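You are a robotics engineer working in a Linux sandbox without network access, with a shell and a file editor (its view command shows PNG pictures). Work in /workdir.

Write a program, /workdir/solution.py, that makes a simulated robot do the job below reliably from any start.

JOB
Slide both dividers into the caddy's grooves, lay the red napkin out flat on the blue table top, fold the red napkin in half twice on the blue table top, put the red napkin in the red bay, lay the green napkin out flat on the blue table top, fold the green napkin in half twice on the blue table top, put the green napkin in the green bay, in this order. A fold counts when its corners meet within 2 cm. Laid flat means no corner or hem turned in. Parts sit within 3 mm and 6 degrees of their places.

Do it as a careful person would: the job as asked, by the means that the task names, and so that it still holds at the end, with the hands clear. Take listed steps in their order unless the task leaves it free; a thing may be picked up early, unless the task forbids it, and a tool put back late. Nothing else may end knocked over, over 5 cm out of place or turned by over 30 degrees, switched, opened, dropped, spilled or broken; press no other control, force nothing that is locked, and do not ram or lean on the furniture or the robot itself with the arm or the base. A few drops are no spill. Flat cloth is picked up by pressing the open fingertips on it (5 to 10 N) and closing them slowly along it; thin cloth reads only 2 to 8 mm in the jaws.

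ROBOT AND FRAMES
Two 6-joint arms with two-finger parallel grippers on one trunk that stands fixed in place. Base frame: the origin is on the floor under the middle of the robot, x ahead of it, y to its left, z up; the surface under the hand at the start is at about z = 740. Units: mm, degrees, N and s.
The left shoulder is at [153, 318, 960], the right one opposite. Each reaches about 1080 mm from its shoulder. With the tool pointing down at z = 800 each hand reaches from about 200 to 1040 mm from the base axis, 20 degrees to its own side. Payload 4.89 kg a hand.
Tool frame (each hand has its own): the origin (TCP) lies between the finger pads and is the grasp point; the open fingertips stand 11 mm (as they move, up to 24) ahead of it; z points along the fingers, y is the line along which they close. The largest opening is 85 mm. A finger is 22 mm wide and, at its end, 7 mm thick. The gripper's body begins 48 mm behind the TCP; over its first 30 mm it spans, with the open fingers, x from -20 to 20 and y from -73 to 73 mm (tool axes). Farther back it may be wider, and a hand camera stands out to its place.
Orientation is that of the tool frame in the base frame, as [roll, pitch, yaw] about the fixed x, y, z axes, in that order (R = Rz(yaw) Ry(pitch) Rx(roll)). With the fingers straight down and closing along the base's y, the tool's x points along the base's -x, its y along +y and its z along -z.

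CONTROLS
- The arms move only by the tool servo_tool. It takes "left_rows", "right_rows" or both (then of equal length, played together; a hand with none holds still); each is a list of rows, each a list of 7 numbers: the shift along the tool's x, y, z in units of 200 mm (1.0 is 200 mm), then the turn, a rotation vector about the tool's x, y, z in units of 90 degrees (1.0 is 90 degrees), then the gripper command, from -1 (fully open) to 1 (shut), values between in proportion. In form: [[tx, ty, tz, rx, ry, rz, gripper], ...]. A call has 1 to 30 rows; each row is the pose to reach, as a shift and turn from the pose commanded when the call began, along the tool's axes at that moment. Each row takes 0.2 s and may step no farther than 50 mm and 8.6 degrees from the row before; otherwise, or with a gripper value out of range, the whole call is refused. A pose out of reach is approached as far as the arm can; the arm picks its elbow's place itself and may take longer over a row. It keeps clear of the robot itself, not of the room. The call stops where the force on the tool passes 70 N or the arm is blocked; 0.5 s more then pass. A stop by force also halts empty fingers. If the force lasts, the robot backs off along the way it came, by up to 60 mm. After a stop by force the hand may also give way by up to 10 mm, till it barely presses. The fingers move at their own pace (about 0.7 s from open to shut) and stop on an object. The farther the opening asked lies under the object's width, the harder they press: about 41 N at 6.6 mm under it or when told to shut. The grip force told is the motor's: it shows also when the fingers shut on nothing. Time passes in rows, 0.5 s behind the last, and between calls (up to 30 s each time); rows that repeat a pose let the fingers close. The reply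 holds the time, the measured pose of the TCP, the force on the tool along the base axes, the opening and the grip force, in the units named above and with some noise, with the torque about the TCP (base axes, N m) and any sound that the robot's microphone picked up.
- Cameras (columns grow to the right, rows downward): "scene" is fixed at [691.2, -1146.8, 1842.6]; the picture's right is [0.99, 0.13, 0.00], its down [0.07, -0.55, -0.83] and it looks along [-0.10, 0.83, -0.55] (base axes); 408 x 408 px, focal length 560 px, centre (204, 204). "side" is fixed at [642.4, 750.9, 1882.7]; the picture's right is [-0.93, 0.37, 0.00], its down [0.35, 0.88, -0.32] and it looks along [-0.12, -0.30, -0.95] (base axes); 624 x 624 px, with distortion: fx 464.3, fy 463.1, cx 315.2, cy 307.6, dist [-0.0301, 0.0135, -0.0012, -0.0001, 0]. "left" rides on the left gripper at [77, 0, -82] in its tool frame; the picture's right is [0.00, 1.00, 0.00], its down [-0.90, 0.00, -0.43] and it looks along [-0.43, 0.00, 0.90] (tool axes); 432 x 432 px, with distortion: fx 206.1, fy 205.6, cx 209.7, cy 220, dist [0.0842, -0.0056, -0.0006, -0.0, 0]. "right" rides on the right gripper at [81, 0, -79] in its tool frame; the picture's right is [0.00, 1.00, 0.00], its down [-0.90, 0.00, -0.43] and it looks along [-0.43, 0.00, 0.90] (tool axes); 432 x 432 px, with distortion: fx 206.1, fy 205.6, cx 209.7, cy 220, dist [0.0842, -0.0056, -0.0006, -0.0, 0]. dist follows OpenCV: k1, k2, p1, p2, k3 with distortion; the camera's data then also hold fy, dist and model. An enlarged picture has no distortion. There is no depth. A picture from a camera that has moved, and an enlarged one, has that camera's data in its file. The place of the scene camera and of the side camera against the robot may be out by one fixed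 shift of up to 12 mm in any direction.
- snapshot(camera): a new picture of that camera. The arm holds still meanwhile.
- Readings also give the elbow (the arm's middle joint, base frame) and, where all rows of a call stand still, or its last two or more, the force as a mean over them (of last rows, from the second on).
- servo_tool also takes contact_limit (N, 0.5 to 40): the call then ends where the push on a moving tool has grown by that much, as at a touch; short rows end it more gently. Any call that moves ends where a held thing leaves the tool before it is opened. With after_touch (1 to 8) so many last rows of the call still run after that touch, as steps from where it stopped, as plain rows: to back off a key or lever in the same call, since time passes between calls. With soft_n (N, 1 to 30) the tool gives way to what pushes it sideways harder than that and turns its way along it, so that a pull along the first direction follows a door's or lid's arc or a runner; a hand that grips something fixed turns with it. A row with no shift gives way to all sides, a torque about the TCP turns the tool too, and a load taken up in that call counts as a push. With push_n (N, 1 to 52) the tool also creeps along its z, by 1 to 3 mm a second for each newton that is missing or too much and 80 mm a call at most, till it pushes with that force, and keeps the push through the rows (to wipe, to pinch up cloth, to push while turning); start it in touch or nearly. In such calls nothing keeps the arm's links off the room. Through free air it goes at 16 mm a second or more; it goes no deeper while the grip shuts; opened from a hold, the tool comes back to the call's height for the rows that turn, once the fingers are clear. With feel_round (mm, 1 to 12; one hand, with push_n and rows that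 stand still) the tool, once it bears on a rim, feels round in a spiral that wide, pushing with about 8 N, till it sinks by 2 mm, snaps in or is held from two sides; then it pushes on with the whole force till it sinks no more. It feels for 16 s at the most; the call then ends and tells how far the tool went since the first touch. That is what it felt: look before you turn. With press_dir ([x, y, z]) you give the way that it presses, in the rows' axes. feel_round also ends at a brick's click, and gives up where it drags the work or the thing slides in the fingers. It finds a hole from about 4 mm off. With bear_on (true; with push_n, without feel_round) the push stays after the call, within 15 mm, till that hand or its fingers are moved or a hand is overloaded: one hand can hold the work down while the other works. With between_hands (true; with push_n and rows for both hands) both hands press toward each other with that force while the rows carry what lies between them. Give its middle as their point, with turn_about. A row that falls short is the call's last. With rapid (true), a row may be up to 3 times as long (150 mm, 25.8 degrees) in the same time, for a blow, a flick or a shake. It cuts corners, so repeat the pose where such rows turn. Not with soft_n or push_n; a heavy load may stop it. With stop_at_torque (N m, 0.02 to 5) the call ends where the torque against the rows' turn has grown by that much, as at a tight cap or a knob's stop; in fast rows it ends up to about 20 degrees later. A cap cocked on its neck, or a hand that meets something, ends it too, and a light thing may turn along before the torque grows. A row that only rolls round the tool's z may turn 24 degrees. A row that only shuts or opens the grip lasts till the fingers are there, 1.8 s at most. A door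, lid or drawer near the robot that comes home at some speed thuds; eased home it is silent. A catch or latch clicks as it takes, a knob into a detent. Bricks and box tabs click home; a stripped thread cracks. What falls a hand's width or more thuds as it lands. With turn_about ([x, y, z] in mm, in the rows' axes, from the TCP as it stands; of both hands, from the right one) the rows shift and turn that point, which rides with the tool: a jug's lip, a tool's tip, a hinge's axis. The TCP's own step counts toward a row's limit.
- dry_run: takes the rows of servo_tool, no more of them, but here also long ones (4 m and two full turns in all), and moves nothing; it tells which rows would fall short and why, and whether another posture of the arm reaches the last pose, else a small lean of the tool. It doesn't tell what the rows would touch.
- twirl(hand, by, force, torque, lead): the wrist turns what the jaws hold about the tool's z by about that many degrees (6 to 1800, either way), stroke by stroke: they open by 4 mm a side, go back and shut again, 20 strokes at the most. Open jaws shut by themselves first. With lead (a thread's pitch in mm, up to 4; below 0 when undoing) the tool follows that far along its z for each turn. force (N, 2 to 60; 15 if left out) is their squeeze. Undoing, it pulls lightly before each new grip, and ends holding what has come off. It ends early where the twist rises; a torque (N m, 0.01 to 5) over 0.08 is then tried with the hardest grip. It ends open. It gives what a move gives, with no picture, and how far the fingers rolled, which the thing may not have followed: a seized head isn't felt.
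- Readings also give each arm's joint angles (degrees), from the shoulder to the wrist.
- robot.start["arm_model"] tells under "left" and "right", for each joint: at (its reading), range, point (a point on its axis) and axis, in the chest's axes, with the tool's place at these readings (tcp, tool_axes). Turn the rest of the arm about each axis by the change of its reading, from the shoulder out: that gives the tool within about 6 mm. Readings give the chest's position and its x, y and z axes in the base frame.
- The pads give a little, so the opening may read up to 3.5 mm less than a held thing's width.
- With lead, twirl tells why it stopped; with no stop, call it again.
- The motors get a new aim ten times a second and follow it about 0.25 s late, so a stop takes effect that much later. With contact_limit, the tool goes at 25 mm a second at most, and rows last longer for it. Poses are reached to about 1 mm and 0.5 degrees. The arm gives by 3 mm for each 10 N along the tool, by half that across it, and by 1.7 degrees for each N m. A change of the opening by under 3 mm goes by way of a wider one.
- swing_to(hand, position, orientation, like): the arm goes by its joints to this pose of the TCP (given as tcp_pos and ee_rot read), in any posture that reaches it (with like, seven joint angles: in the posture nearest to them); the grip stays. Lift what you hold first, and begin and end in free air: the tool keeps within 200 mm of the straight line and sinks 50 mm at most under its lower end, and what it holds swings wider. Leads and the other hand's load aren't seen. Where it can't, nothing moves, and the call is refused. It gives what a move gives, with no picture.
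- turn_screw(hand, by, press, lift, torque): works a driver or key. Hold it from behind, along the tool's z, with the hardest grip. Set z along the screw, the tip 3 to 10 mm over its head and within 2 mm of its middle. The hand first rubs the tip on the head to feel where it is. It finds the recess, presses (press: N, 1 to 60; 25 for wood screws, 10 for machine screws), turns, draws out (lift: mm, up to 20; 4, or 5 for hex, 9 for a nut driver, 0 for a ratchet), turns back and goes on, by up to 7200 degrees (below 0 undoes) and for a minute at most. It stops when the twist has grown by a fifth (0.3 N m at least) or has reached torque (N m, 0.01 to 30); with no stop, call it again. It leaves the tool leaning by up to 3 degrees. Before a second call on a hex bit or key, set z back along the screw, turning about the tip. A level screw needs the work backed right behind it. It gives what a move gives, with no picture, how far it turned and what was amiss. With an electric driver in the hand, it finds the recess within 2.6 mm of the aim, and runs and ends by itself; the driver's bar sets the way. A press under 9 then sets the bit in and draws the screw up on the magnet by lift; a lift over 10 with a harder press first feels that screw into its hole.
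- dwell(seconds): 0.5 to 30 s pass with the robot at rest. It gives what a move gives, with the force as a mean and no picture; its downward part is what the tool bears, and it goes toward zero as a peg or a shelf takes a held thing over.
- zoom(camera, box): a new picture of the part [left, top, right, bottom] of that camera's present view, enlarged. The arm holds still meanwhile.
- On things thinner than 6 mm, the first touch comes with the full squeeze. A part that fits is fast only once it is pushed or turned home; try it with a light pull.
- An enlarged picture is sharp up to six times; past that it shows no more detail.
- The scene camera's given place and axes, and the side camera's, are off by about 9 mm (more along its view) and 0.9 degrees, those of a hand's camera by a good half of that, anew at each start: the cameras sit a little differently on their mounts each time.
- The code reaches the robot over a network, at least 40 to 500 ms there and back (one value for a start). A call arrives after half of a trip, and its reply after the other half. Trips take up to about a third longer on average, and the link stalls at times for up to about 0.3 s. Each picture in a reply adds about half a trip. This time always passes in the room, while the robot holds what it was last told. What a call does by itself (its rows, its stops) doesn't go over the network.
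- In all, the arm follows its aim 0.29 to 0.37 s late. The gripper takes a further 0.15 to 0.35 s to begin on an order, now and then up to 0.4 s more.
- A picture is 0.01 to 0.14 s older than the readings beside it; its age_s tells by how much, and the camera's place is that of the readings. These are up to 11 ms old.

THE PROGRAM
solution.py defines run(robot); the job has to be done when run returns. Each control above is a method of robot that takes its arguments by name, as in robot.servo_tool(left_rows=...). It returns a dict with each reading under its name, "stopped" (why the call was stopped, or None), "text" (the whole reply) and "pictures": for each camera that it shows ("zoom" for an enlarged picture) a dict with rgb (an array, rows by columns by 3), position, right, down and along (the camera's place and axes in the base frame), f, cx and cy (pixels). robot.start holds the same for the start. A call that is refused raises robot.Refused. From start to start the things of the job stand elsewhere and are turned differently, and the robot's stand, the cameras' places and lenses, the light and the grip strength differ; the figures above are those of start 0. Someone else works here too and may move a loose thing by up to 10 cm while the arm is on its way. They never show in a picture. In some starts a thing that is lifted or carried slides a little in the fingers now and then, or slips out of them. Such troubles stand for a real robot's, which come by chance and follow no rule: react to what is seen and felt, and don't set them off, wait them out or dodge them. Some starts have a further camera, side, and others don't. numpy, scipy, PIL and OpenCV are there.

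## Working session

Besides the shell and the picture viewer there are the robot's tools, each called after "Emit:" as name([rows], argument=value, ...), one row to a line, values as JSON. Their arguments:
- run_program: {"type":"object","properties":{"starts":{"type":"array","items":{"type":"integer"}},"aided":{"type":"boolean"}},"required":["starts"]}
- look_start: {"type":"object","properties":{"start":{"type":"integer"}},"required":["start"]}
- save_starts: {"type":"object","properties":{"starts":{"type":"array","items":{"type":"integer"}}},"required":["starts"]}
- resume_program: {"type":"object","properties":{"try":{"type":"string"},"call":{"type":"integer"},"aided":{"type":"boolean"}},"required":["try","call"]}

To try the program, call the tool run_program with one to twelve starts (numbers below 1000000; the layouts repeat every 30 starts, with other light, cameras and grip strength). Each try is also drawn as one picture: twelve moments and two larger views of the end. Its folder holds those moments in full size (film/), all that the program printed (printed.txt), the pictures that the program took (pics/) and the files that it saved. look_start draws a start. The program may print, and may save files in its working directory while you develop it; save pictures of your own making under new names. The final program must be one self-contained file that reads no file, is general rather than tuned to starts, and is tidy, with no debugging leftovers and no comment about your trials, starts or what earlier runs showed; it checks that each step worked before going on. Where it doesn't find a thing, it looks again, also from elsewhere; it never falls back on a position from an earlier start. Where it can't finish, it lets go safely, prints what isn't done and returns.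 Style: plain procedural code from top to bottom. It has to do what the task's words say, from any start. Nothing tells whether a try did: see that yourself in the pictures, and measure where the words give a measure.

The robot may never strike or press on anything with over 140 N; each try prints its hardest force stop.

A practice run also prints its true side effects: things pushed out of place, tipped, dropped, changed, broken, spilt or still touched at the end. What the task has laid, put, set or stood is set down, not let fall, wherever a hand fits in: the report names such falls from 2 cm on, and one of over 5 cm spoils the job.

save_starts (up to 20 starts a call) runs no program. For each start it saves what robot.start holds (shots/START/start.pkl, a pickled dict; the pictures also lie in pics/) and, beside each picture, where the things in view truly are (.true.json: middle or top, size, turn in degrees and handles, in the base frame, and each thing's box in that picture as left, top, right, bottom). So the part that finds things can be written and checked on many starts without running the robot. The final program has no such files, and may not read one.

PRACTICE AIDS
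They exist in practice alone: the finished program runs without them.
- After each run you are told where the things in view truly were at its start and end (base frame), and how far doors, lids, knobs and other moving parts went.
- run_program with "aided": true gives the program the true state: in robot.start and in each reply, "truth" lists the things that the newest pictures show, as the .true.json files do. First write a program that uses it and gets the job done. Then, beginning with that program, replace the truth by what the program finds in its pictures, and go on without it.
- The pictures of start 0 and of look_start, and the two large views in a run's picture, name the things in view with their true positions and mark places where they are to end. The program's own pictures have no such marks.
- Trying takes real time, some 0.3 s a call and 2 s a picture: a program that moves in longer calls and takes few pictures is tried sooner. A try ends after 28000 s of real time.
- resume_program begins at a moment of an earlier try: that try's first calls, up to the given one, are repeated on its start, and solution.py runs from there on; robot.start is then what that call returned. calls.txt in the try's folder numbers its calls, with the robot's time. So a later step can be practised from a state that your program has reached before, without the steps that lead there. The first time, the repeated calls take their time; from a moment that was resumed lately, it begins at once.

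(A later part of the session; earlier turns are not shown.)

```bash
cd /workdir; cat src/f_cloth.py src/g_handle.py
```

```text
# ---------------------------------------------------------------- seeing a napkin

NAPKIN, CHECK = 300, 11.5  # the side of a napkin and of one of its checks


def cloth_view(picture, colour, low, high, step=1.0):
    """A top view of the table with the mask and the outline of one napkin, or None if it is not there."""
    view = top_view(picture, low, high, world['z'] + 1, step)
    view['seen'] &= (view['pixels'][..., 1] < picture['fingers']) & on_table(view['places'], 2)
    view['seen'] &= cv2.remap(caddy_pixels(picture, 3), view['pixels'], None, cv2.INTER_NEAREST) == 0
    tint = felt_colour(view['rgb'], colour) * view['seen']
    dyed = ndimage.binary_opening(tint > 0.2, np.ones((int(4 / step), int(4 / step))))
    if dyed.sum() * step ** 2 < 500:
        return None
    mask = ((warmth(view) > 0.09) | (tint > 0.25)) & (tint > -0.25) & view['seen']
    mask &= ndimage.distance_transform_edt(~dyed) * step < 19
    mask = ndimage.binary_opening(ndimage.binary_fill_holes(ndimage.binary_closing(mask)))
    view['picture'] = picture
    view['mask'] = mask = largest(mask)
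    view['ink'] = -np.log(view['rgb'][..., 1 if colour == 'red' else 0] + 10)
    view['area'] = mask.sum() * step ** 2 / NAPKIN ** 2
    view['middle'] = view['places'][mask].mean(0)
    border = ndimage.gaussian_filter1d(outline(mask)[:, ::-1] * step + view['origin'], 1 / step, axis=0, mode='wrap')
    run = vec(0, np.cumsum(norm(np.diff(border, axis=0))))
    view['outline'] = np.stack([np.interp(np.arange(0, run[-1]), run, border[:, k]) for k in (0, 1)], 1)
    return view


def look(hand, colour, centre, size, yaw=0):
    """Look at a square of the table from above."""
    height = max(size / 1.1, 240)
    place = vec(centre) + (77 - 0.19 * height) * towards(yaw)
    go(hand, to(z=max(aim[hand][2], world['z'] + 100)), to(place, world['z'] + height - 106, yaw, (0, 0), 85))
    picture = photo(hand, square(centre, size, world['z']))
    return cloth_view(picture, colour, vec(centre) - size * 0.6, vec(centre) + size * 0.6)


def height_of(pictures, points):
    """How high the cloth lies over these points of the table, by matching its checks in two pictures."""
    heights, matches = np.arange(0, 20, 0.5), []
    greys = [cv2.GaussianBlur(picture['rgb'].astype(np.float32).mean(-1), (0, 0), 1) for picture in pictures]
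    for height in heights:
        places = np.column_stack([points, np.full(len(points), world['z'] + height)])
        shades = [ndimage.map_coordinates(grey, project(picture, places).T[::-1], order=1) for grey, picture in zip(greys, pictures)]
        matches.append(np.corrcoef(shades)[0, 1])
    return heights[np.argmax(matches)]


def fit_line(points):
    middle = points.mean(0)
    direction = np.linalg.svd(points - middle, full_matrices=False)[2][0]
    return middle, direction * np.sign(direction @ (points[-1] - points[0]))


def meeting_point(view, index, steps):
    """Where the outline's two straight stretches on either side of a point would meet, and their two directions."""
    border = view['outline']
    (p, one), (q, other) = (fit_line(border[(index + way * steps) % len(border)]) for way in (1, -1))
    if abs(cross(one, other)) < 0.75:
        return None, None
    return p + one * cross(q - p, other) / cross(one, other), np.array([one, other])


def hem_corner(view, near):
    """The corner that two long hems make about the point near, and by how much the cloth ends short of it."""
    tip, hems = meeting_point(view, np.argmin(norm(view['outline'] - near)), np.arange(38, 88))
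    if tip is None:
        return None
    return dict(tip=tip, inward=heading(hems.sum(0)), short=norm(view['outline'] - tip).min())


def hem_lengths(view, corner):
    """How far the outline runs straight on from a corner, on its right and on its left."""
    lengths = []
    for turn in (-45, 45):
        offsets = view['outline'] - corner['tip']
        index = np.argmin(norm(offsets - 12 * towards(corner['inward'] + turn)))
        way = np.sign(norm(offsets[(index + 5) % len(offsets)]) - norm(offsets[index - 5]))
        run = offsets[(index + int(way or 1) * np.arange(280)) % len(offsets)]
        bent = [abs(cross(unit(run[k] - run[0]), run[:k] - run[0])).max() > 2 + k / 60 for k in range(10, 280, 3)]
        lengths.append(norm(run[10 + 3 * np.argmax(bent + [True]) - 3]))
    return vec(lengths)


def match_checks(view, tip, hems):
    """How well the three by three checks at a tip match those at a napkin's corner."""
    first, second = np.meshgrid(*[(np.arange(12) + 0.5) / 4] * 2, indexing='ij')
    matches = []
    for sizes in np.dstack(np.meshgrid(*[CHECK * vec(0.78, 0.89, 1, 1.1)] * 2)).reshape(-1, 2, 1):
        ink = sample(view, view['ink'], tip + np.dstack([first, second]) @ (hems * sizes))
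        for odd in ((0, 0), (0, 1), (1, 0), (1, 1)):
            pattern = (first.astype(int) + odd[0]) % 2 + (second.astype(int) + odd[1]) % 2
            matches.append(np.corrcoef(ink.ravel(), pattern.ravel())[0, 1])
    return max(matches)


def find_corners(view):
    """The napkin's own corners that lie free on the table, the surest first."""
    border = view['outline']
    before, after = np.roll(border, 12, 0) - border, np.roll(border, -12, 0) - border
    sense = np.sign(cross(border, np.roll(border, -1, 0)).sum())
    angles = np.degrees(np.arctan2(cross(after, before) * sense, (before * after).sum(1))) % 360
    corners = []
    for index in np.flatnonzero((angles == ndimage.minimum_filter1d(angles, 15, mode='wrap')) & (angles < 130)):
        fits = []
        for reach in (16, 30):
            tip, hems = meeting_point(view, index, np.arange(3, reach))
            if tip is not None and norm(tip - border[index]) < 6:
                fits.append(dict(tip=tip, inward=heading(hems.sum(0)), score=match_checks(view, tip, hems)))
        corners += sorted(fits, key=lambda fit: -fit['score'])[:1]
    return sorted((corner for corner in corners if corner['score'] > 0.6), key=lambda corner: -corner['score'])


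def fit_box(view, axis):
    """The napkin's outline as a box: its middle, its heading near axis, and its sizes along and across that."""
    axis = wrap(cv2.minAreaRect(view['outline'].astype(np.float32))[2], axis - 45, 90)
    axes = np.array([towards(axis), towards(axis + 90)])
    low, high = np.percentile(view['outline'] @ axes.T, [10, 90], axis=0)
    return (low + high) / 2 @ axes, axis, high - low


def midline(view):
    """The two ends of the line that parts a flat napkin or a strip in half, the one to the box's left first."""
    ends = []
    middle, axis, sizes = view['box']
    along, across = towards(axis), towards(axis + 90)
    ahead, aside = (view['outline'] - middle) @ along, (view['outline'] - middle) @ across
    for side in (1, -1):
        near = (side * aside > sizes[1] / 2 - 75) & (side * aside < sizes[1] / 2 - 25)
        half = (np.median(ahead[near & (ahead > 0)]) + np.median(ahead[near & (ahead < 0)])) / 2
        ends.append(middle + half * along + np.median(aside[(abs(ahead - half) < 20) & (side * aside > 0)]) * across)
    return ends


# ---------------------------------------------------------------- handling cloth

def spot(point, yaw, slide=(0, 0)):
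    """Where a pinch ends. With slide, one finger stays at the point and the other opens that way."""
    return vec(point), yaw, vec(slide)


def finger_path(place, openings, depth):
    """Waypoints that keep the fingertips this deep under the cloth's face while the opening changes."""
    point, yaw, slide = place
    return [to(point + slide * opening / 2, world['z'] + 1 - depth - tip_rise(opening), yaw, (0, 0), opening)
            for opening in openings]


def holds_cloth(*hands, least=0.5):
    return all(reading(hand, 'gripper_width') > least for hand in hands)


def hover(spots, opening, height=70):
    """Bring the open fingertips just over their spots. Returns whether they got there."""
    if move({hand: finger_path(place, [opening], -height) + finger_path(place, [opening], -10)
             for hand, place in spots.items()}):
        return False
    settle(*spots, within=1.0)
    return True


def press(spots, opening):
    """Press the fingertips on the cloth. Returns the depth at which each hand presses with about 7 N."""
    move({hand: finger_path(place, [opening], 2.5) for hand, place in spots.items()}, step=4.5)
    for hand, place in spots.items(): trace('note', 'd%d' % (-1000 * cross(towards(place[1] + 90), vec(reading(hand, 'ft_torque')[:2])) / max(2, reading(hand, 'force')[2]) * (np.sign(towards(place[1] + 90) @ -place[2]) or 1)))
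    return {hand: 2.5 + np.clip((7 - reading(hand, 'force')[2]) / 2.5, -4, 2) for hand in spots}


def sweep(spots, opening, end):
    """Press the open fingertips on the cloth and close them along it. Returns why they stopped."""
    depth = press(spots, opening)
    openings = np.linspace(opening, end, int((opening - end) / 5) + 1)
    stopped = move({hand: finger_path(place, openings, depth[hand]) for hand, place in spots.items()})
    trace('shut', {hand: (round(depth[hand], 1), reading(hand, 'force')[2], reading(hand, 'gripper_width'), reading(hand, 'grip_force')) for hand in spots})
    return stopped


def tighten(hands, stopped=None):
    """Shut again the hands whose grip has not come to its full force."""
    for _ in range(2):
        loose = [hand for hand in hands if stopped or reading(hand, 'grip_force') < 15]
        if loose:
            stopped = go_all(loose, to(opening=4), to(opening=0), to(), to())
            trace('again', {hand: (reading(hand, 'gripper_width'), reading(hand, 'grip_force')) for hand in loose})


def pinch(spots, opening, tries=3):
    """Pinch the cloth up at a spot for each hand. Returns whether every hand has cloth."""
    for height in (70, 20, 20)[:tries]:
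        if not hover(spots, opening, height):
            return False
        tighten(spots, sweep(spots, opening, 0))
        spots = {hand: place for hand, place in spots.items() if not holds_cloth(hand, least=1.0)}
        if not spots:
            return True
        go_all(spots, to(opening=opening), to(by=(0, 0, 20)))
        opening += 6
    return False


def plough(point, inward, opening):
    """Pin a corner with the outer finger, push what lies on it back with the inner one, and pinch it up."""
    yaw, ahead = wrist_yaw('left', point, inward + 90), towards(inward)
    place = spot(point - opening / 2 * ahead, yaw, ahead)
    if not hover({'left': place}, 6):
        return False
    path = finger_path(place, [6, *range(6, opening + V.get('extra', 10), 5), opening + V.get('extra', 10), opening, opening], 1)
    go('left', *[dict(waypoint, lean=V.get('lead', 2) * ahead) for waypoint in path], step=4.5)
    tighten(['left'], sweep({'left': spot(point, yaw)}, opening, 0))
    if holds_cloth('left', least=1.0):
        return True
    go('left', to(opening=opening), to(by=(0, 0, 20)))
    return pinch({'left': spot(point + 4 * ahead, yaw)}, opening + 6, 1)


def carry(ways, step):
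    """Move hands that hold cloth. Returns whether they got there and still hold it."""
    stopped = move(ways, step=step)
    trace('carried', {hand: (aim[hand][:3].round().tolist(), reading(hand, 'gripper_width')) for hand in ways})
    return not stopped and holds_cloth(*ways)


def abreast(gap, *poses):
    """Ways for both hands side by side. A pose is the middle, the height, the heading from right to left and a lean."""
    return {hand: [to(vec(middle) + side * gap / 2 * towards(axis), world['z'] + height, axis - 90 - 90 * side, lean or (0, 0))
                   for middle, height, axis, *lean in poses] for hand, side in (('left', 1), ('right', -1))}


def smooth_out(slides, opening, pull=0):
    """Undo a pinch: open the fingers on the table, with the inner one still, so that the cloth is spread again."""
    spots = {hand: spot(aim[hand][:2], aim[hand][3], slide) for hand, slide in slides.items()}
    move({hand: finger_path(place, [0], 1.5) for hand, place in spots.items()}, step=3)
    move({hand: finger_path(place, np.repeat(np.arange(6, opening + 1, 6), 2), 2) for hand, place in spots.items()})
    if pull:
        go_all(slides, to(by=(pull, 0, 0)), step=6)
    go_all(slides, to(by=(0, 0, 12)), to(by=(0, 0, 60)), step=15)


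def trail(hand, length=390):
    """Lift the cloth that one hand holds clear of the table and draw it out along it. Returns whether it still holds."""
    z = world['z']
    start, bearing, yaw = (vec(410, 240), 44, -45) if hand == 'left' else (vec(760, 240), 152, 62)
    clear = vec(max(aim[hand][0], 430), np.clip(aim[hand][1], 260, 520))
    lift = [to(z=max(aim[hand][2], z + 160)), to(clear, z + length + 55, lean=(0, 0)), to(start, z + length + 45, yaw), *[to()] * 4]
    lay = [to(start + ahead * towards(bearing), z + height)
           for ahead, height in ((8, length), (length - 10, 40), (length + (44 if hand == 'left' else 0), 6))]
    return carry({hand: lift}, 40) and carry({hand: lay}, 35)


def let_go(hand):
    """Set a trailed corner down so that its tip falls ahead of the hand, and undo the pinch."""
    ahead = towards(aim[hand][3] + 90)
    go(hand, to(z=world['z'] + 80), to(aim[hand][:2] - 60 * ahead, world['z'] + 6), step=15)
    smooth_out({hand: ahead}, 42)


def put_down():
    """Lay whatever cloth the hands hold on the table, let go of it and rise clear."""
    holding = [hand for hand in HANDS if aim[hand][6] < 5 and holds_cloth(hand, least=0.3)]
    lifted = [hand for hand in holding if aim[hand][2] > world['z'] + 25 or not on_table(aim[hand][:2], 60)]
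    trace('put down', holding, lifted)
    if lifted and not all(on_table(aim[hand][:2], 60) for hand in holding):
        go_all(HANDS, to(z=world['z'] + 340), to(by=(140, 0, 0), lean=(0, 0)), step=30)
    for hand in HANDS:
        if [hand] != lifted[:1]:
            go(hand, to(opening=40), to(), to(z=max(aim[hand][2], world['z'] + 130)))
            if lifted:
                park(hand)
    if lifted:
        if trail(lifted[0]):
            let_go(lifted[0])
        go(lifted[0], to(opening=40), to(), to(z=max(aim[lifted[0]][2], world['z'] + 130)))
    park('right')
```

```bash
cd /workdir; cat src/h_napkin.py
```

```text
# ---------------------------------------------------------------- laying a napkin out

LANE = 365  # the napkins are laid out along this line, clear of the caddy


def find_napkin(colour):
    """Find a napkin on the table and look at it closely. Returns the view, or None."""
    for attempt in range(3):
        view = survey(attempt)
        view = view and cloth_view(view['picture'], colour, *world['table'], 2.0)
        if view:
            low, high = view['outline'].min(0), view['outline'].max(0)
            view = look('left', colour, (low + high) / 2, (high - low).max() + 80)
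        if view:
            return view
    return None


def corner_spot(hand, corner, inset):
    """A pinch across a corner's diagonal in which the inner finger stays this far from the tip."""
    point = corner['tip'] + inset * towards(corner['inward'])
    yaw = corner['inward'] + (90 if hand == 'left' else -90)
    return spot(point, wrist_yaw(hand, point, yaw), -towards(corner['inward']))


def far_end(view, origin):
    """The corner of the napkin that is farthest from a point, with the lengths of its hems that lie free."""
    tip = view['outline'][np.argmax(norm(view['outline'] - origin))]
    for corner in find_corners(view):
        if norm(corner['tip'] - tip) < 25 and corner['score'] > 0.75:
            return dict(corner, hems=hem_lengths(view, corner))
    near = view['mask'] & (norm(view['places'] - tip) < 60)
    return dict(tip=tip, inward=heading(view['places'][near].mean(0) - tip), hems=vec(0, 0))


def first_corner(view):
    """The surest corner that lies free, or else the heap's most outlying point."""
    for corner in find_corners(view):
        if corner['score'] > 0.84:
            return dict(corner, hems=hem_lengths(view, corner))
    return far_end(view, view['middle'])


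def find_tail(colour, corner):
    """Trail the napkin from one corner after another until the opposite one lies free. Returns that, or None."""
    for attempt in range(3):
        along, inside = V['grab'] if corner['hems'][0] > 50 else V['grab'][::-1] if corner['hems'][1] > 75 else (40, 40)
        length = norm(vec(NAPKIN - along, NAPKIN - inside)) - 21
        point = corner['tip'] + along * towards(corner['inward'] - 45) + inside * towards(corner['inward'] + 45)
        trace('note', f'g{along}/{inside}')
        if not (plough(point, corner['inward'], 36) if V['plough'] else pinch({'left': spot(point, wrist_yaw('left', point, corner['inward'] + 90))}, 36, 2)) or not trail('left', length):
            return None
        view = look('right', colour, (500, 290), 360, 45)
        show('kite', view)
        if not view:
            return None
        corner = far_end(view, aim['left'][:2])
        found = norm(corner['tip'] - aim['left'][:2])
        trace('note', 'L%d' % found, corner['hems'].round())
        if found > length - 30 and corner['hems'].min() > 25:
            return dict(corner, gap=min(found, length) - 66)
        park('right')
        let_go('left')
    return None


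def find_apex(colour, tail):
    """Take the tail too and lay the napkin down as a triangle. Returns the corner at its top."""
    z, half = world['z'], tail['gap'] / 2
    if not pinch({'right': corner_spot('right', tail, 76)}, 52):
        return None
    if not carry({'left': [to(by=(-15, -25, 100)), to((760, 310 + half), z + 260, 0), to((760, 330 + half))],
                  'right': [to(z=z + 100), to((760, 330 - half), z + 260, 0)]}, 35):
        return None
    for x, y, height in ((700, 330, 260), (700, 330, 222), (660, 332, 190), (630, 335, 150), (590, 340, 90), (520, 345, 20), (500, 345, 6)):
        if not carry({'left': [to((x, y + half), z + height)], 'right': [to((x, y - half), z + height)]}, 30):
            return None
    go('left', to(opening=30), to(by=(0, 0, 60)))
    view = look('left', colour, (x + 120, 380), 360)
    show('triangle', view)
    if not view:
        return None
    top = view['outline'][np.argmax(view['outline'][:, 0])]
    apexes = [corner for corner in find_corners(view) if norm(corner['tip'] - top) < 30] + [hem_corner(view, top)]
    apexes = [apex for apex in apexes if apex and 205 < norm(apex['tip'] - aim['right'][:2]) < 300]
    trace('apexes', apexes)
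    return apexes[0] if apexes else None


def lay_out(gap, far):
    """Lift the napkin by two corners and draw it out, so that these end at its far side or at its near side."""
    z, edge = world['z'], world['table'][0][0]
    turn, start = (45, 400) if far else (135, 700)
    between = aim['left'][:2] - aim['right'][:2]
    halfway = aim['right'][:2] + np.clip(norm(between), 180, gap - 6) * towards((heading(between) + 90) / 2)
    if not carry({'left': [to(halfway, z + 125), to((start, LANE + gap / 2), z + 320, -turn)],
                  'right': [to(z=z + 125), to((start, LANE - gap / 2), z + 320, turn)]}, 35):
        return False
    if far:
        way = ((-45, 320, -25), (-40, 130, -25), (50, 90, -20), (265, 60, 0), *V['landing'])
    else:
        way = ((415, 320, 0), (410, 275, 0), (300, 225, 0), (150, 60, 0), (100, 33, 0), (100, 6, 0))
    if not carry({hand: [to((edge + ahead, LANE + side * gap / 2), z + height, lean=(lean, 0)) for ahead, height, lean in way]
                  for hand, side in (('left', 1), ('right', -1))}, 30):
        return False
    smooth_out({'left': towards(turn), 'right': towards(-turn)}, 50, V['pull'] if far else -V['pull'])
    park('right')
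    return True


def spread_out(colour, view):
    """Starting from one free corner, get hold of the opposite one, then of one beside that, and lay the napkin out."""
    tail = find_tail(colour, first_corner(view))
    apex = tail and find_apex(colour, tail)
    return bool(apex) and pinch({'left': corner_spot('left', apex, 67)}, 42) and lay_out(196, far=True)


def lay_again(left, right, far):
    """Take the spread napkin by two corners and lay it out anew."""
    spots = {'left': corner_spot('left', left, 67), 'right': corner_spot('right', right, 67)}
    if not far:
        spots = {hand: spot(point, wrist_yaw(hand, point, yaw + 180), slide) for hand, (point, yaw, slide) in spots.items()}
    move({hand: [to(point + (0, 30 if hand == 'left' else -30), world['z'] + 200, yaw)] for hand, (point, yaw, _) in spots.items()})
    return pinch(spots, 42) and lay_out(202, far)


def uncurl(corner):
    """Take a corner that stands up and bend its crease the other way. Returns whether there was such a corner."""
    z, inward = world['z'], towards(corner['inward'])
    hinge = corner['tip'] + max(corner['short'], 12) * inward
    yaw = wrist_yaw('left', hinge, corner['inward'] - 90)
    go('left', to(hinge + 8 * inward, z + 70, yaw, (0, 0), 44), to(z=z + 35))
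    settle('left', within=0.7)
    go('left', to(z=z + 3 - tip_rise(44)), step=8)
    go('left', to(hinge + inward, z + 3, opening=0), to(), to(), to(), step=2)
    caught = holds_cloth('left')
    trace('uncurl', reading('left', 'gripper_width'))
    if caught:
        arc = [to(hinge + ahead * inward, z + height) for ahead, height in ((20, 32), (45, 42), (75, 25))]
        go('left', *arc, to(hinge + 85 * inward, z + 1.5), to(), *arc[::-1], to(opening=24), to(), to(hinge - 15 * inward), step=10)
    go('left', to(z=z + 60))
    return caught


def iron_out(corner):
    """Hold the cloth with one fingertip and stroke a corner that is turned up outward with the other."""
    inward = towards(corner['inward'])
    point = corner['tip'] + (30 + 2 * corner['short']) * inward
    place = spot(point, wrist_yaw('left', point, corner['inward'] - 90), -inward)
    if hover({'left': place}, 4):
        openings = np.arange(4, min(32 + 2 * corner['short'], 85), 3)
        go('left', *finger_path(place, [4], 1.5), step=4)
        go('left', *[dict(waypoint, lean=V.get('iron', 2) * -inward) for waypoint in finger_path(place, openings, 1)], to(), to())
        go('left', to(by=(0, 0, 40), lean=(0, 0)), step=15)
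    trace('note', 'I')


def stroke_down(corner, height):
    """Come down on a corner that is turned under while moving inward, so that its tip falls outward."""
    z, inward = world['z'], towards(corner['inward'])
    top = corner['tip'] + (corner['short'] + 4) * inward
    go('left', to(top - 12 * inward, z + 70, wrist_yaw('left', top, corner['inward']), (0, 0), 6), to(z=z + height + 8))
    settle('left', within=0.7)
    go('left', to(top, z + height), to(top + 18 * inward, z + 0.75 * height), to(top + 40 * inward, z - 1), step=3)
    go('left', to(top + 5 * inward), to(by=(0, 0, 40)), step=8)
    trace('note', 'S')


def hem_height(view, corner):
    """How high the two hems lie just behind a corner that ends short."""
    go('left', to(by=vec(90 * towards(corner['inward'] + 90), 0)))
    pictures = view['picture'], photo('left', square(corner['tip'] + 30 * towards(corner['inward']), 140, world['z']))
    show('side', view)
    along, inside = np.mgrid[0:24, 3:12].reshape(2, -1, 1)
    return np.mean([height_of(pictures, corner['tip'] + (along + 1.6 * corner['short']) * towards(corner['inward'] + turn)
                              + inside * towards(corner['inward'] - turn)) for turn in (-45, 45)])


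def mend_corner(colour, corner, tries):
    """Look at a corner of the spread napkin from above and turn it out if need be. Returns it if it lies flat."""
    near, inward, ironed = corner['tip'], corner['inward'], False
    for attempt in range(tries + 1):
        view = look('left', colour, near + 46 * towards(inward), 240, wrist_yaw('left', near, inward))
        corner = view and hem_corner(view, near)
        show('corner', view); trace('corner', corner)
        if not corner or corner['short'] > 32 or corner['short'] < 7:
            break
        height = hem_height(view, corner)
        trace('note', 'h%.1f' % height)
        if attempt == tries:
            break
        if height > 4.9:
            stroke_down(corner, height + 3)
        elif ironed:
            uncurl(corner)
        else:
            ironed = True
            iron_out(corner)
    return corner if corner and corner['short'] < 9 else None


def is_box(view, axis, sizes, over, under):
    """Whether the napkin's outline fills a box of about these sizes."""
    view['box'] = box = fit_box(view, axis)
    trace('box', box, view['area'] * NAPKIN ** 2 / np.prod(box[2]))
    fits = ((box[2] < vec(sizes) + over) & (box[2] > vec(sizes) - under)).all()
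    return fits and view['area'] * NAPKIN ** 2 > 0.93 * np.prod(box[2])


def box_corners(view, *turns):
    """Corners of the box round a spread napkin, by the headings that lead inward from them."""
    middle, axis, sizes = view['box']
    return [dict(tip=middle - norm(sizes) / 2 * towards(axis + turn), inward=axis + turn) for turn in turns]


def even_out(colour):
    """Lay the spread napkin anew by its sound corners until all of it lies flat. Returns a view of it, or None."""
    far = True
    for _ in range(3):
        view = look('left', colour, (540, LANE), 420)
        show('laid', view)
        if not view or view['area'] < 0.8:
            return None
        square = is_box(view, 0, (NAPKIN, NAPKIN), 15, 12) and view['area'] > 0.96
        turns = [(-45, 45), (-135, 135)][::1 if far else -1]
        trailing = [mend_corner(colour, corner, 3) for corner in box_corners(view, *turns[0])]
        if not all(trailing):
            return None
        if square and all(mend_corner(colour, corner, 2) for corner in box_corners(view, *turns[1])):
            view = look('left', colour, view['box'][0], 420)
            show('flat', view)
            return view if view and is_box(view, 0, (NAPKIN, NAPKIN), 15, 12) else None
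        far = not far
        if not lay_again(*trailing, far):
            return None
    return None


def lay_flat(colour):
    """Lay a napkin out flat. Returns a view of it, or None."""
    for _ in range(V.get('tries', 6)):
        view = find_napkin(colour)
        show('heap', view)
        if not view:
            return None
        view = spread_out(colour, view) and even_out(colour)
        if view:
            return view
        put_down()
    return None
```

```bash
cd /workdir; cat src/i_fold.py src/dev.py; cat src_049/e_049.txt; cat mk.sh
```

```text
# ---------------------------------------------------------------- folding and stowing

def fold_once(colour, view):
    """Pinch the flat napkin up along its middle and lay it over. Returns a view of the strip, or None."""
    left, right = midline(view)
    axis = heading(left - right)
    left, right = left - 14 * towards(axis), right + 14 * towards(axis)
    trace('fold 1 at', left, right)
    if not pinch({'left': spot(left, axis - 180), 'right': spot(right, axis)}, 36):
        return None
    gap, edge = norm(left - right), world['table'][0][0]
    if not carry(abreast(gap, ((left + right) / 2, 165, axis), ((edge - 30, LANE), 165, 90, -25, 0)), 25):
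        return None
    state('hang 1')
    if not carry(abreast(gap, ((edge - 20, LANE), 30, 90, -25, 0), ((edge + 15, LANE), 18, 90, -25, 0),
                         ((edge + 185, LANE), 12, 90, -25, 0), ((edge + 205, LANE), 9, 90, -25, 0)), 18):
        return None
    go_all(HANDS, to(opening=20, by=(0, 0, 4)), to(), to(by=(8, 0, 3)), to(by=(25, 0, 2)), to(by=(5, 0, 50)), step=8)
    park('right')
    view = look('left', colour, (480, LANE), 380)
    show('strip', view); state('strip')
    return view if view and is_box(view, 90, (NAPKIN, NAPKIN / 2), 25, 25) else None


def close_on_ridge(spots, opening):
    """Shut the fingers on a ridge of cloth without pressing on the table. Returns whether they are well shut."""
    for attempt in range(5):
        if attempt:
            lean = vec(0, (12, 0, 20, 0)[attempt - 1])
            go_all(spots, to(opening=opening), to())
            move({hand: [to(point - lean / 4, world['z'] + 3, lean=lean), to(point - lean / 2 + (0, 5 * (attempt % 2 == 0)))]
                  for hand, (point, _, _) in spots.items()}, step=3)
        for _ in range(2):
            move({hand: finger_path(place, [opening], -V.get('over', 4)) for hand, place in spots.items()})
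        if not attempt: snap('ridge')
        tighten(spots, move({hand: finger_path(place, [*np.linspace(opening, 0, 4), *[0] * 6], -V.get('over', 4)) for hand, place in spots.items()}))
        trace('note', 'w%s' % [reading(hand, 'gripper_width') for hand in HANDS])
        snap('shut')
        spots = {hand: place for hand, place in spots.items() if reading(hand, 'gripper_width') > 5.8}
        if not spots:
            return True
    return False


def fold_again(colour, view):
    """Gather the strip up across its middle and draw it over the table's edge. Returns a view of the packet, or None."""
    left, right = midline(view)
    middle, axis, gap = (left + right) / 2, heading(left - right) % 360, 127
    trace('fold 2 at', left, right)
    spots = {'left': spot(middle + gap / 2 * towards(axis), axis - 180), 'right': spot(middle - gap / 2 * towards(axis), axis)}
    wide, narrow = V.get('w2', (84, 24))
    if move(abreast(gap + 40, (middle, 160, axis))) or not hover(spots, wide):
        return None
    sweep(spots, wide, narrow); state('gathered')
    close_on_ridge(spots, narrow); state('shut')
    free = NAPKIN / 2 - wide / 2 + 6
    if not carry(abreast(gap, (middle, free + 37, axis)), 20):
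        return None
    state('hang')
    swing = [(middle + (vec(400, 290) - middle) * part, 150, axis + (90 - axis) * part) for part in np.arange(1, 10) / 9]
    edge = world['table'][0][0]
    if not carry(abreast(gap, *swing, ((edge - 17, 290), 140, 90, -25, 0), ((edge - 17, 290), 20, 90, -25, 0)), 20):
        return None
    lean = V.get('end lean', 0)
    if not carry(abreast(gap, ((edge + 11, 290), 13, 90, -25, 0), ((edge + 71, 290), 10, 90, -25, 0),
                         ((edge + free + 55, 290), 8, 90, lean, 0), ((edge + free + 75, 290), 6, 90, lean, 0)), 15):
        return None
    state('laid')
    go_all(HANDS, to(opening=40, by=(0, 0, 3)), to(), to(), to(by=(0, 0, 30)), to(by=(0, 0, 50)), step=10)
    park('right')
    view = look('left', colour, (480, 290), 260)
    show('packet', view); state('packet')
    return view if view and is_box(view, 0, (NAPKIN / 2, NAPKIN / 2), 50, 50) else None


def fold_hanging(colour, view):
    """Lift the strip by the middle of its fold, so that all corners hang together, and draw it over the table's edge."""
    z, edge = world['z'], world['table'][0][0]
    left, right = midline(view)
    far = left if left[0] > right[0] else right
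    axis = heading(2 * far - left - right)
    point = far - V.get('inset', 12) * towards(axis)
    spots = {'left': spot(point, axis)}
    wide, narrow = V.get('w2', (84, 24))
    if not hover(spots, wide):
        return None
    sweep(spots, wide, narrow); state('gathered')
    if narrow: close_on_ridge(spots, narrow)
    state('shut')
    lean, side = V.get('lean2', 35), V.get('side', 1)
    if not carry({'left': [to(z=z + 40), to(point - 30 * towards(axis), z + 150, lean=lean * 0.7 * towards(axis)),
                           to(point - 60 * towards(axis), z + 235, lean=lean * towards(axis))]}, 20):
        return None
    state('hang'); scene('hang')
    swing = [to(aim['left'][:2] + (vec(400, 750) - aim['left'][:2]) * part, yaw=axis + (90 * side - axis) * part,
                lean=lean * towards(axis + (90 * side - axis) * part)) for part in np.arange(1, 7) / 6]
    if not carry({'left': [*swing, to((edge - 35, 750)), to(), to()]}, 25):
        return None
    state('hang 2'); scene('hang')
    if not carry({'left': [to((edge + ahead, 750), z + height) for ahead, height in V.get('way2', ((-25, 45), (15, 25), (200, 25), (215, 14)))]}, 15):
        return None
    state('laid')
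    go('left', to(opening=30), to(), to(), to(by=(0, 0, 30)), to(by=(0, 0, 50), lean=(0, 0)), step=10)
    view = look('left', colour, (edge + 140, 720), 300)
    show('packet', view); state('packet')
    return view if view and is_box(view, 45, (NAPKIN / 2, NAPKIN / 2), 50, 50) else None


def overhang(view, corner):
    """Press on the packet and slide it till its open corner is at this point, beyond the table's edge."""
    middle, axis, sizes = view['box']
    point = middle + (60 - sizes[0] / 2) * towards(axis) + (sizes[1] / 2 - 60) * towards(axis + 90)
    spots = {'left': spot(point, axis - 45)}
    if not hover(spots, 64):
        return False
    depth = press(spots, 64)['left']
    go('left', *finger_path(spots['left'], [64], depth))
    way = [spot(corner + (150, -150), 0), spot(corner + (125, 0), 0), spot(corner + (85, 0), 0)]
    go('left', *[finger_path(place, [64], depth)[0] for place in way], step=14)
    return not go('left', to(), to(by=(0, 0, 15)), to(by=(0, 0, 50)), step=15)


def clamp(point):
    """With the hand lying low beside the table, bring one finger up under the packet's corner and shut the other on it."""
    z, lean = world['z'], V.get('clamp lean', 60)
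    along, across = vec(towards(lean - 90)), vec(towards(lean))

    def lower_tip_at(ahead, height, opening):
        x, height = vec(point[0] + ahead, z + height) + tip_rise(opening) * along + opening / 2 * across
        return to((x, point[1]), height, opening=opening)

    if go('left', to(z=z + 170, opening=80), to(point - (50, 0), z + 150, 90, (0, 0)), to(z=z + 80, lean=(lean, 0)),
          lower_tip_at(-70, -45, 80), lower_tip_at(-10, -45, 80)):
        return False
    settle('left', within=1.0)
    snap('beside', ['left'])
    stopped = go('left', lower_tip_at(0, -38, 80), lower_tip_at(0, 1, 50), to(), step=6)
    state('lifted'); snap('about', ['left'])
    tighten(['left'], stopped or go('left', *[lower_tip_at(0, 1, opening) for opening in range(42, -1, -7)], to(), to(), to()))
    state('clamped'); snap('clamped', ['left'])
    trace('note', 's%s' % reading('left', 'gripper_width'))
    return holds_cloth('left', least=1.5)


def stow(colour, view):
    """Take the folded napkin by its four corners and lay it in its bay."""
    z, inward, bite = world['z'], towards(0), V.get('bite', 30)
    point, length = vec(world['table'][0][0] - 7, 700), NAPKIN / 2 * np.sqrt(2) - bite
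    if not overhang(view, point - bite * inward):
        return False
    state('shoved'); show('edge', look('left', colour, point + 60 * inward, 260))
    if not clamp(point):
        return False
    arc = [to(point + length * (1 - np.cos(np.radians(pitch))) * inward, z + length * np.sin(np.radians(pitch)), lean=(90 - pitch) * inward)
           for pitch in (32, 48, 65)]
    if not carry({'left': [*arc, to(point + length * inward, z + length + 70, lean=(0, 0))]}, 25):
        return False
    state('hang')
    turn = wrap(world['caddy'][3], -90, 180)
    far = bay_middle(world['caddy'], colour)[:2] + 103 * towards(turn - 45)
    way = [to(far - back * length * towards(turn - 45), z + 8 + height * length, turn + 45)
           for back, height in ((0, 1.35), (0, 1.35), (0, 1), (0.19, 0.9), (0.43, 0.7), (0.67, 0.45), (0.86, 0.24), (0.97, 0.08), (1, 0.02))]
    if not (carry({'left': [to((far[0], 330)), *way[:2]]}, 30) and carry({'left': way[2:]}, 15)):
        return False
    state('in')
    go('left', to(opening=22), to(), to(), to(by=(0, 0, 30)), step=8)
    go('left', to(opening=36, by=(0, 0, 20)), to(by=(0, 0, 80)))
    show('bay', look('left', colour, bay_middle(world['caddy'], colour)[:2], 260)); state('bay')
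    return True


import time, pickle, os, re
T0 = time.time()
V = {}
_play = play
class Timeout(Exception): pass
def play(paths, **options):
    if world['reply']['clock'] > V.get('cap', 1e9): raise Timeout()
    r = _play(paths, **options)
    if r and 'as was asked' not in r:
        log('   STOP', round(world['reply']['clock'], 1), r, '|', ' | '.join(l for l in world['reply']['text'].split('\n') if 'reach' in l or 'stops so far' in l)[:300])
    return r
_photo = photo
PICS = []
def photo(hand, points=None):
    p = _photo(hand, points)
    PICS.append(p); return p
def begin(robot):
    world['robot'] = robot; world['reply'] = robot.start
    if 'left_tcp_pos' not in world['reply']: world['reply'] = robot.dwell(seconds=0.5)
    for h in HANDS:
        take_stock(h)
        if aim[h][6] < 12: aim[h][6] = 0
        note_camera(h, robot.start['pictures'].get(h) or robot.snapshot(camera=h)['pictures'][h])
_log = open('log.txt', 'w')
def log(*a): print(*a, file=_log, flush=True)
np.set_printoptions(precision=1, suppress=True, linewidth=200, legacy='1.25')
def things(name): return [t for t in world['reply'].get('truth', []) if t['name'] == name]
def nap():
    t = things(V.get('colour', 'red') + ' napkin')
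    return (np.array(t[0]['own_corners']).astype(int).tolist(), t[0]['lies_open'], t[0]['top_z']) if t else None
def trace(tag, *a):
    log(round(world['reply']['clock']), f'[{round(time.time()-T0)}]', tag, *[np.round(v, 2) if isinstance(v, (float, np.ndarray)) else v for v in a])
    if tag in ('divider', 'probe'): log('      truth', [(t['centre'], t['yaw'], t.get('tilt')) for t in things('divider')])
    if tag in ('carried', 'shut'): log('      ', nap())
SHOWN = []
def show(tag, view):
    world['reply'] = world['robot'].dwell(seconds=0.5)
    SHOWN.append(tag); name = f'{len(SHOWN):02d}_{tag}'
    pickle.dump(dict(picture=PICS[-1], colour=V.get('colour'), truth=nap(), world={k: v for k, v in world.items() if k not in ('robot', 'reply', 'empty caddy')}, box=view and (view['origin'], view['places'][-1, -1]), aim=dict(aim)), open(name + '.pkl', 'wb'))
    trace('VIEW ' + name, view and round(view['area'], 2), view and [(c['tip'].round().tolist(), round(c['inward']), round(c['score'], 2)) for c in find_corners(view)]); log('      ', nap())
def restore(path):
    d = pickle.load(open('/workdir/runs/' + path, 'rb')); world.update(d['world']); V['colour'] = d['colour']; return d
def run_number(): return int(re.findall(r'start(\d+)', os.getcwd())[-1])
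def peek(tag, centre, size=110, hand='left'):
    show(tag, look(hand, V['colour'], centre, size, aim[hand][3])); print(tag, nap())
def spread_of():
    t = nap()
    if not t: return None
    c = np.array(t[0], float); d = norm(c[:, None] - c[None])
    return np.sort(d[np.triu_indices(4, 1)]).round().tolist(), t[1], t[2]
def state(tag): log('STATE', round(world['reply']['clock']), tag, *((nap()[0], spread_of()[0][-1], nap()[2]) if nap() else ()), [reading(h, 'gripper_width') for h in HANDS if aim[h][6] < 5])
SNAPS = []
def snap(tag, hands=HANDS):
    for h in hands:
        p = _photo(h, [aim[h][:3] + vec(i, j, k) for i in (-35, 35) for j in (-35, 35) for k in (-5, 45)])
        SNAPS.append(tag); cv2.imwrite(f'snap{len(SNAPS):02d}_{tag}_{h[0]}.png', p['rgb'][..., ::-1])
def dump(colour):
    put_down(); view = find_napkin(colour)
    if view and pinch({'left': spot(view['middle'], 0)}, 60):
        go('left', to(z=1090), to(bay_middle(world['caddy'], colour)[:2]), to(z=790), to(opening=30), to(), to(z=950))
def scene(tag, cams=('scene', 'side'), size=150, at=None):
    t = nap()
    if not t and at is None: return
    c = vec(at) if at is not None else (np.array(t[0], float).mean(0) + aim['left'][:3]) / 2
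    for cam in cams:
        if cam not in world.setdefault('fixed', {}):
            try: world['fixed'][cam] = camera_data(world['robot'].snapshot(camera=cam)['pictures'][cam])
            except Exception: world['fixed'][cam] = None
        p = world['fixed'][cam]
        if p is None: continue
        u = project(p, c); half = size * p['f'] / norm(c - p['position']); u = np.clip(u, half, len(p['rgb']) - half)
        shot = world['robot'].zoom(camera=cam, box=[int(v) for v in vec(u - half, u + half)])['pictures']['zoom']
        im = np.ascontiguousarray(shot['rgb'][..., ::-1])
        for i, q in enumerate(t[0] if t else ()): cv2.putText(im, str(i), tuple(int(k) for k in project(camera_data(shot), vec(q)) + (4, 4)), 0, 0.5, (255, 255, 0), 1)
        SNAPS.append(tag); cv2.imwrite(f'snap{len(SNAPS):02d}_{tag}_{cam}.png', im)
def run(robot):
    begin(robot); n = run_number(); V['cap'] = 1000; V['tries'] = 2
    ok = find_bearings(); trace('bearings', ok, world['caddy'], world['table'].tolist())
    try:
        home = []
        for c in SIDE:
            ok = fit_divider(c, home); trace('fitted', c, ok); home += [c] * ok
        for k, colour in enumerate(SIDE):
            V['colour'] = colour
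            V['grab'] = ((45, 18), (52, 18), (62, 22))[n % 3] if k else (62, 22); V['twice'] = k and n // 3 % 2
            V['end lean'] = 0; V['w2'] = (84, 24); V['clamp lean'] = (65, 55)[n % 2]; V['bite'] = (32, 40, 26)[n // 2 % 3]; V['iron'] = (2, 0)[n // 6 % 2]
            log('VARIANT', V)
            view = lay_flat(colour)
            view = view and fold_once(colour, view)
            view = view and fold_again(colour, view)
            if not (view and stow(colour, view)) and not k: dump(colour)
            V['grab'] = (62, 22)
    except Timeout: print('cap')
#!/bin/bash
cat src/[a-z]_*.py src/dev.py e.py > solution.py; python3 -m pyflakes solution.py 2>/dev/null; python3 -c "import ast;ast.parse(open('/workdir/solution.py').read())"
```

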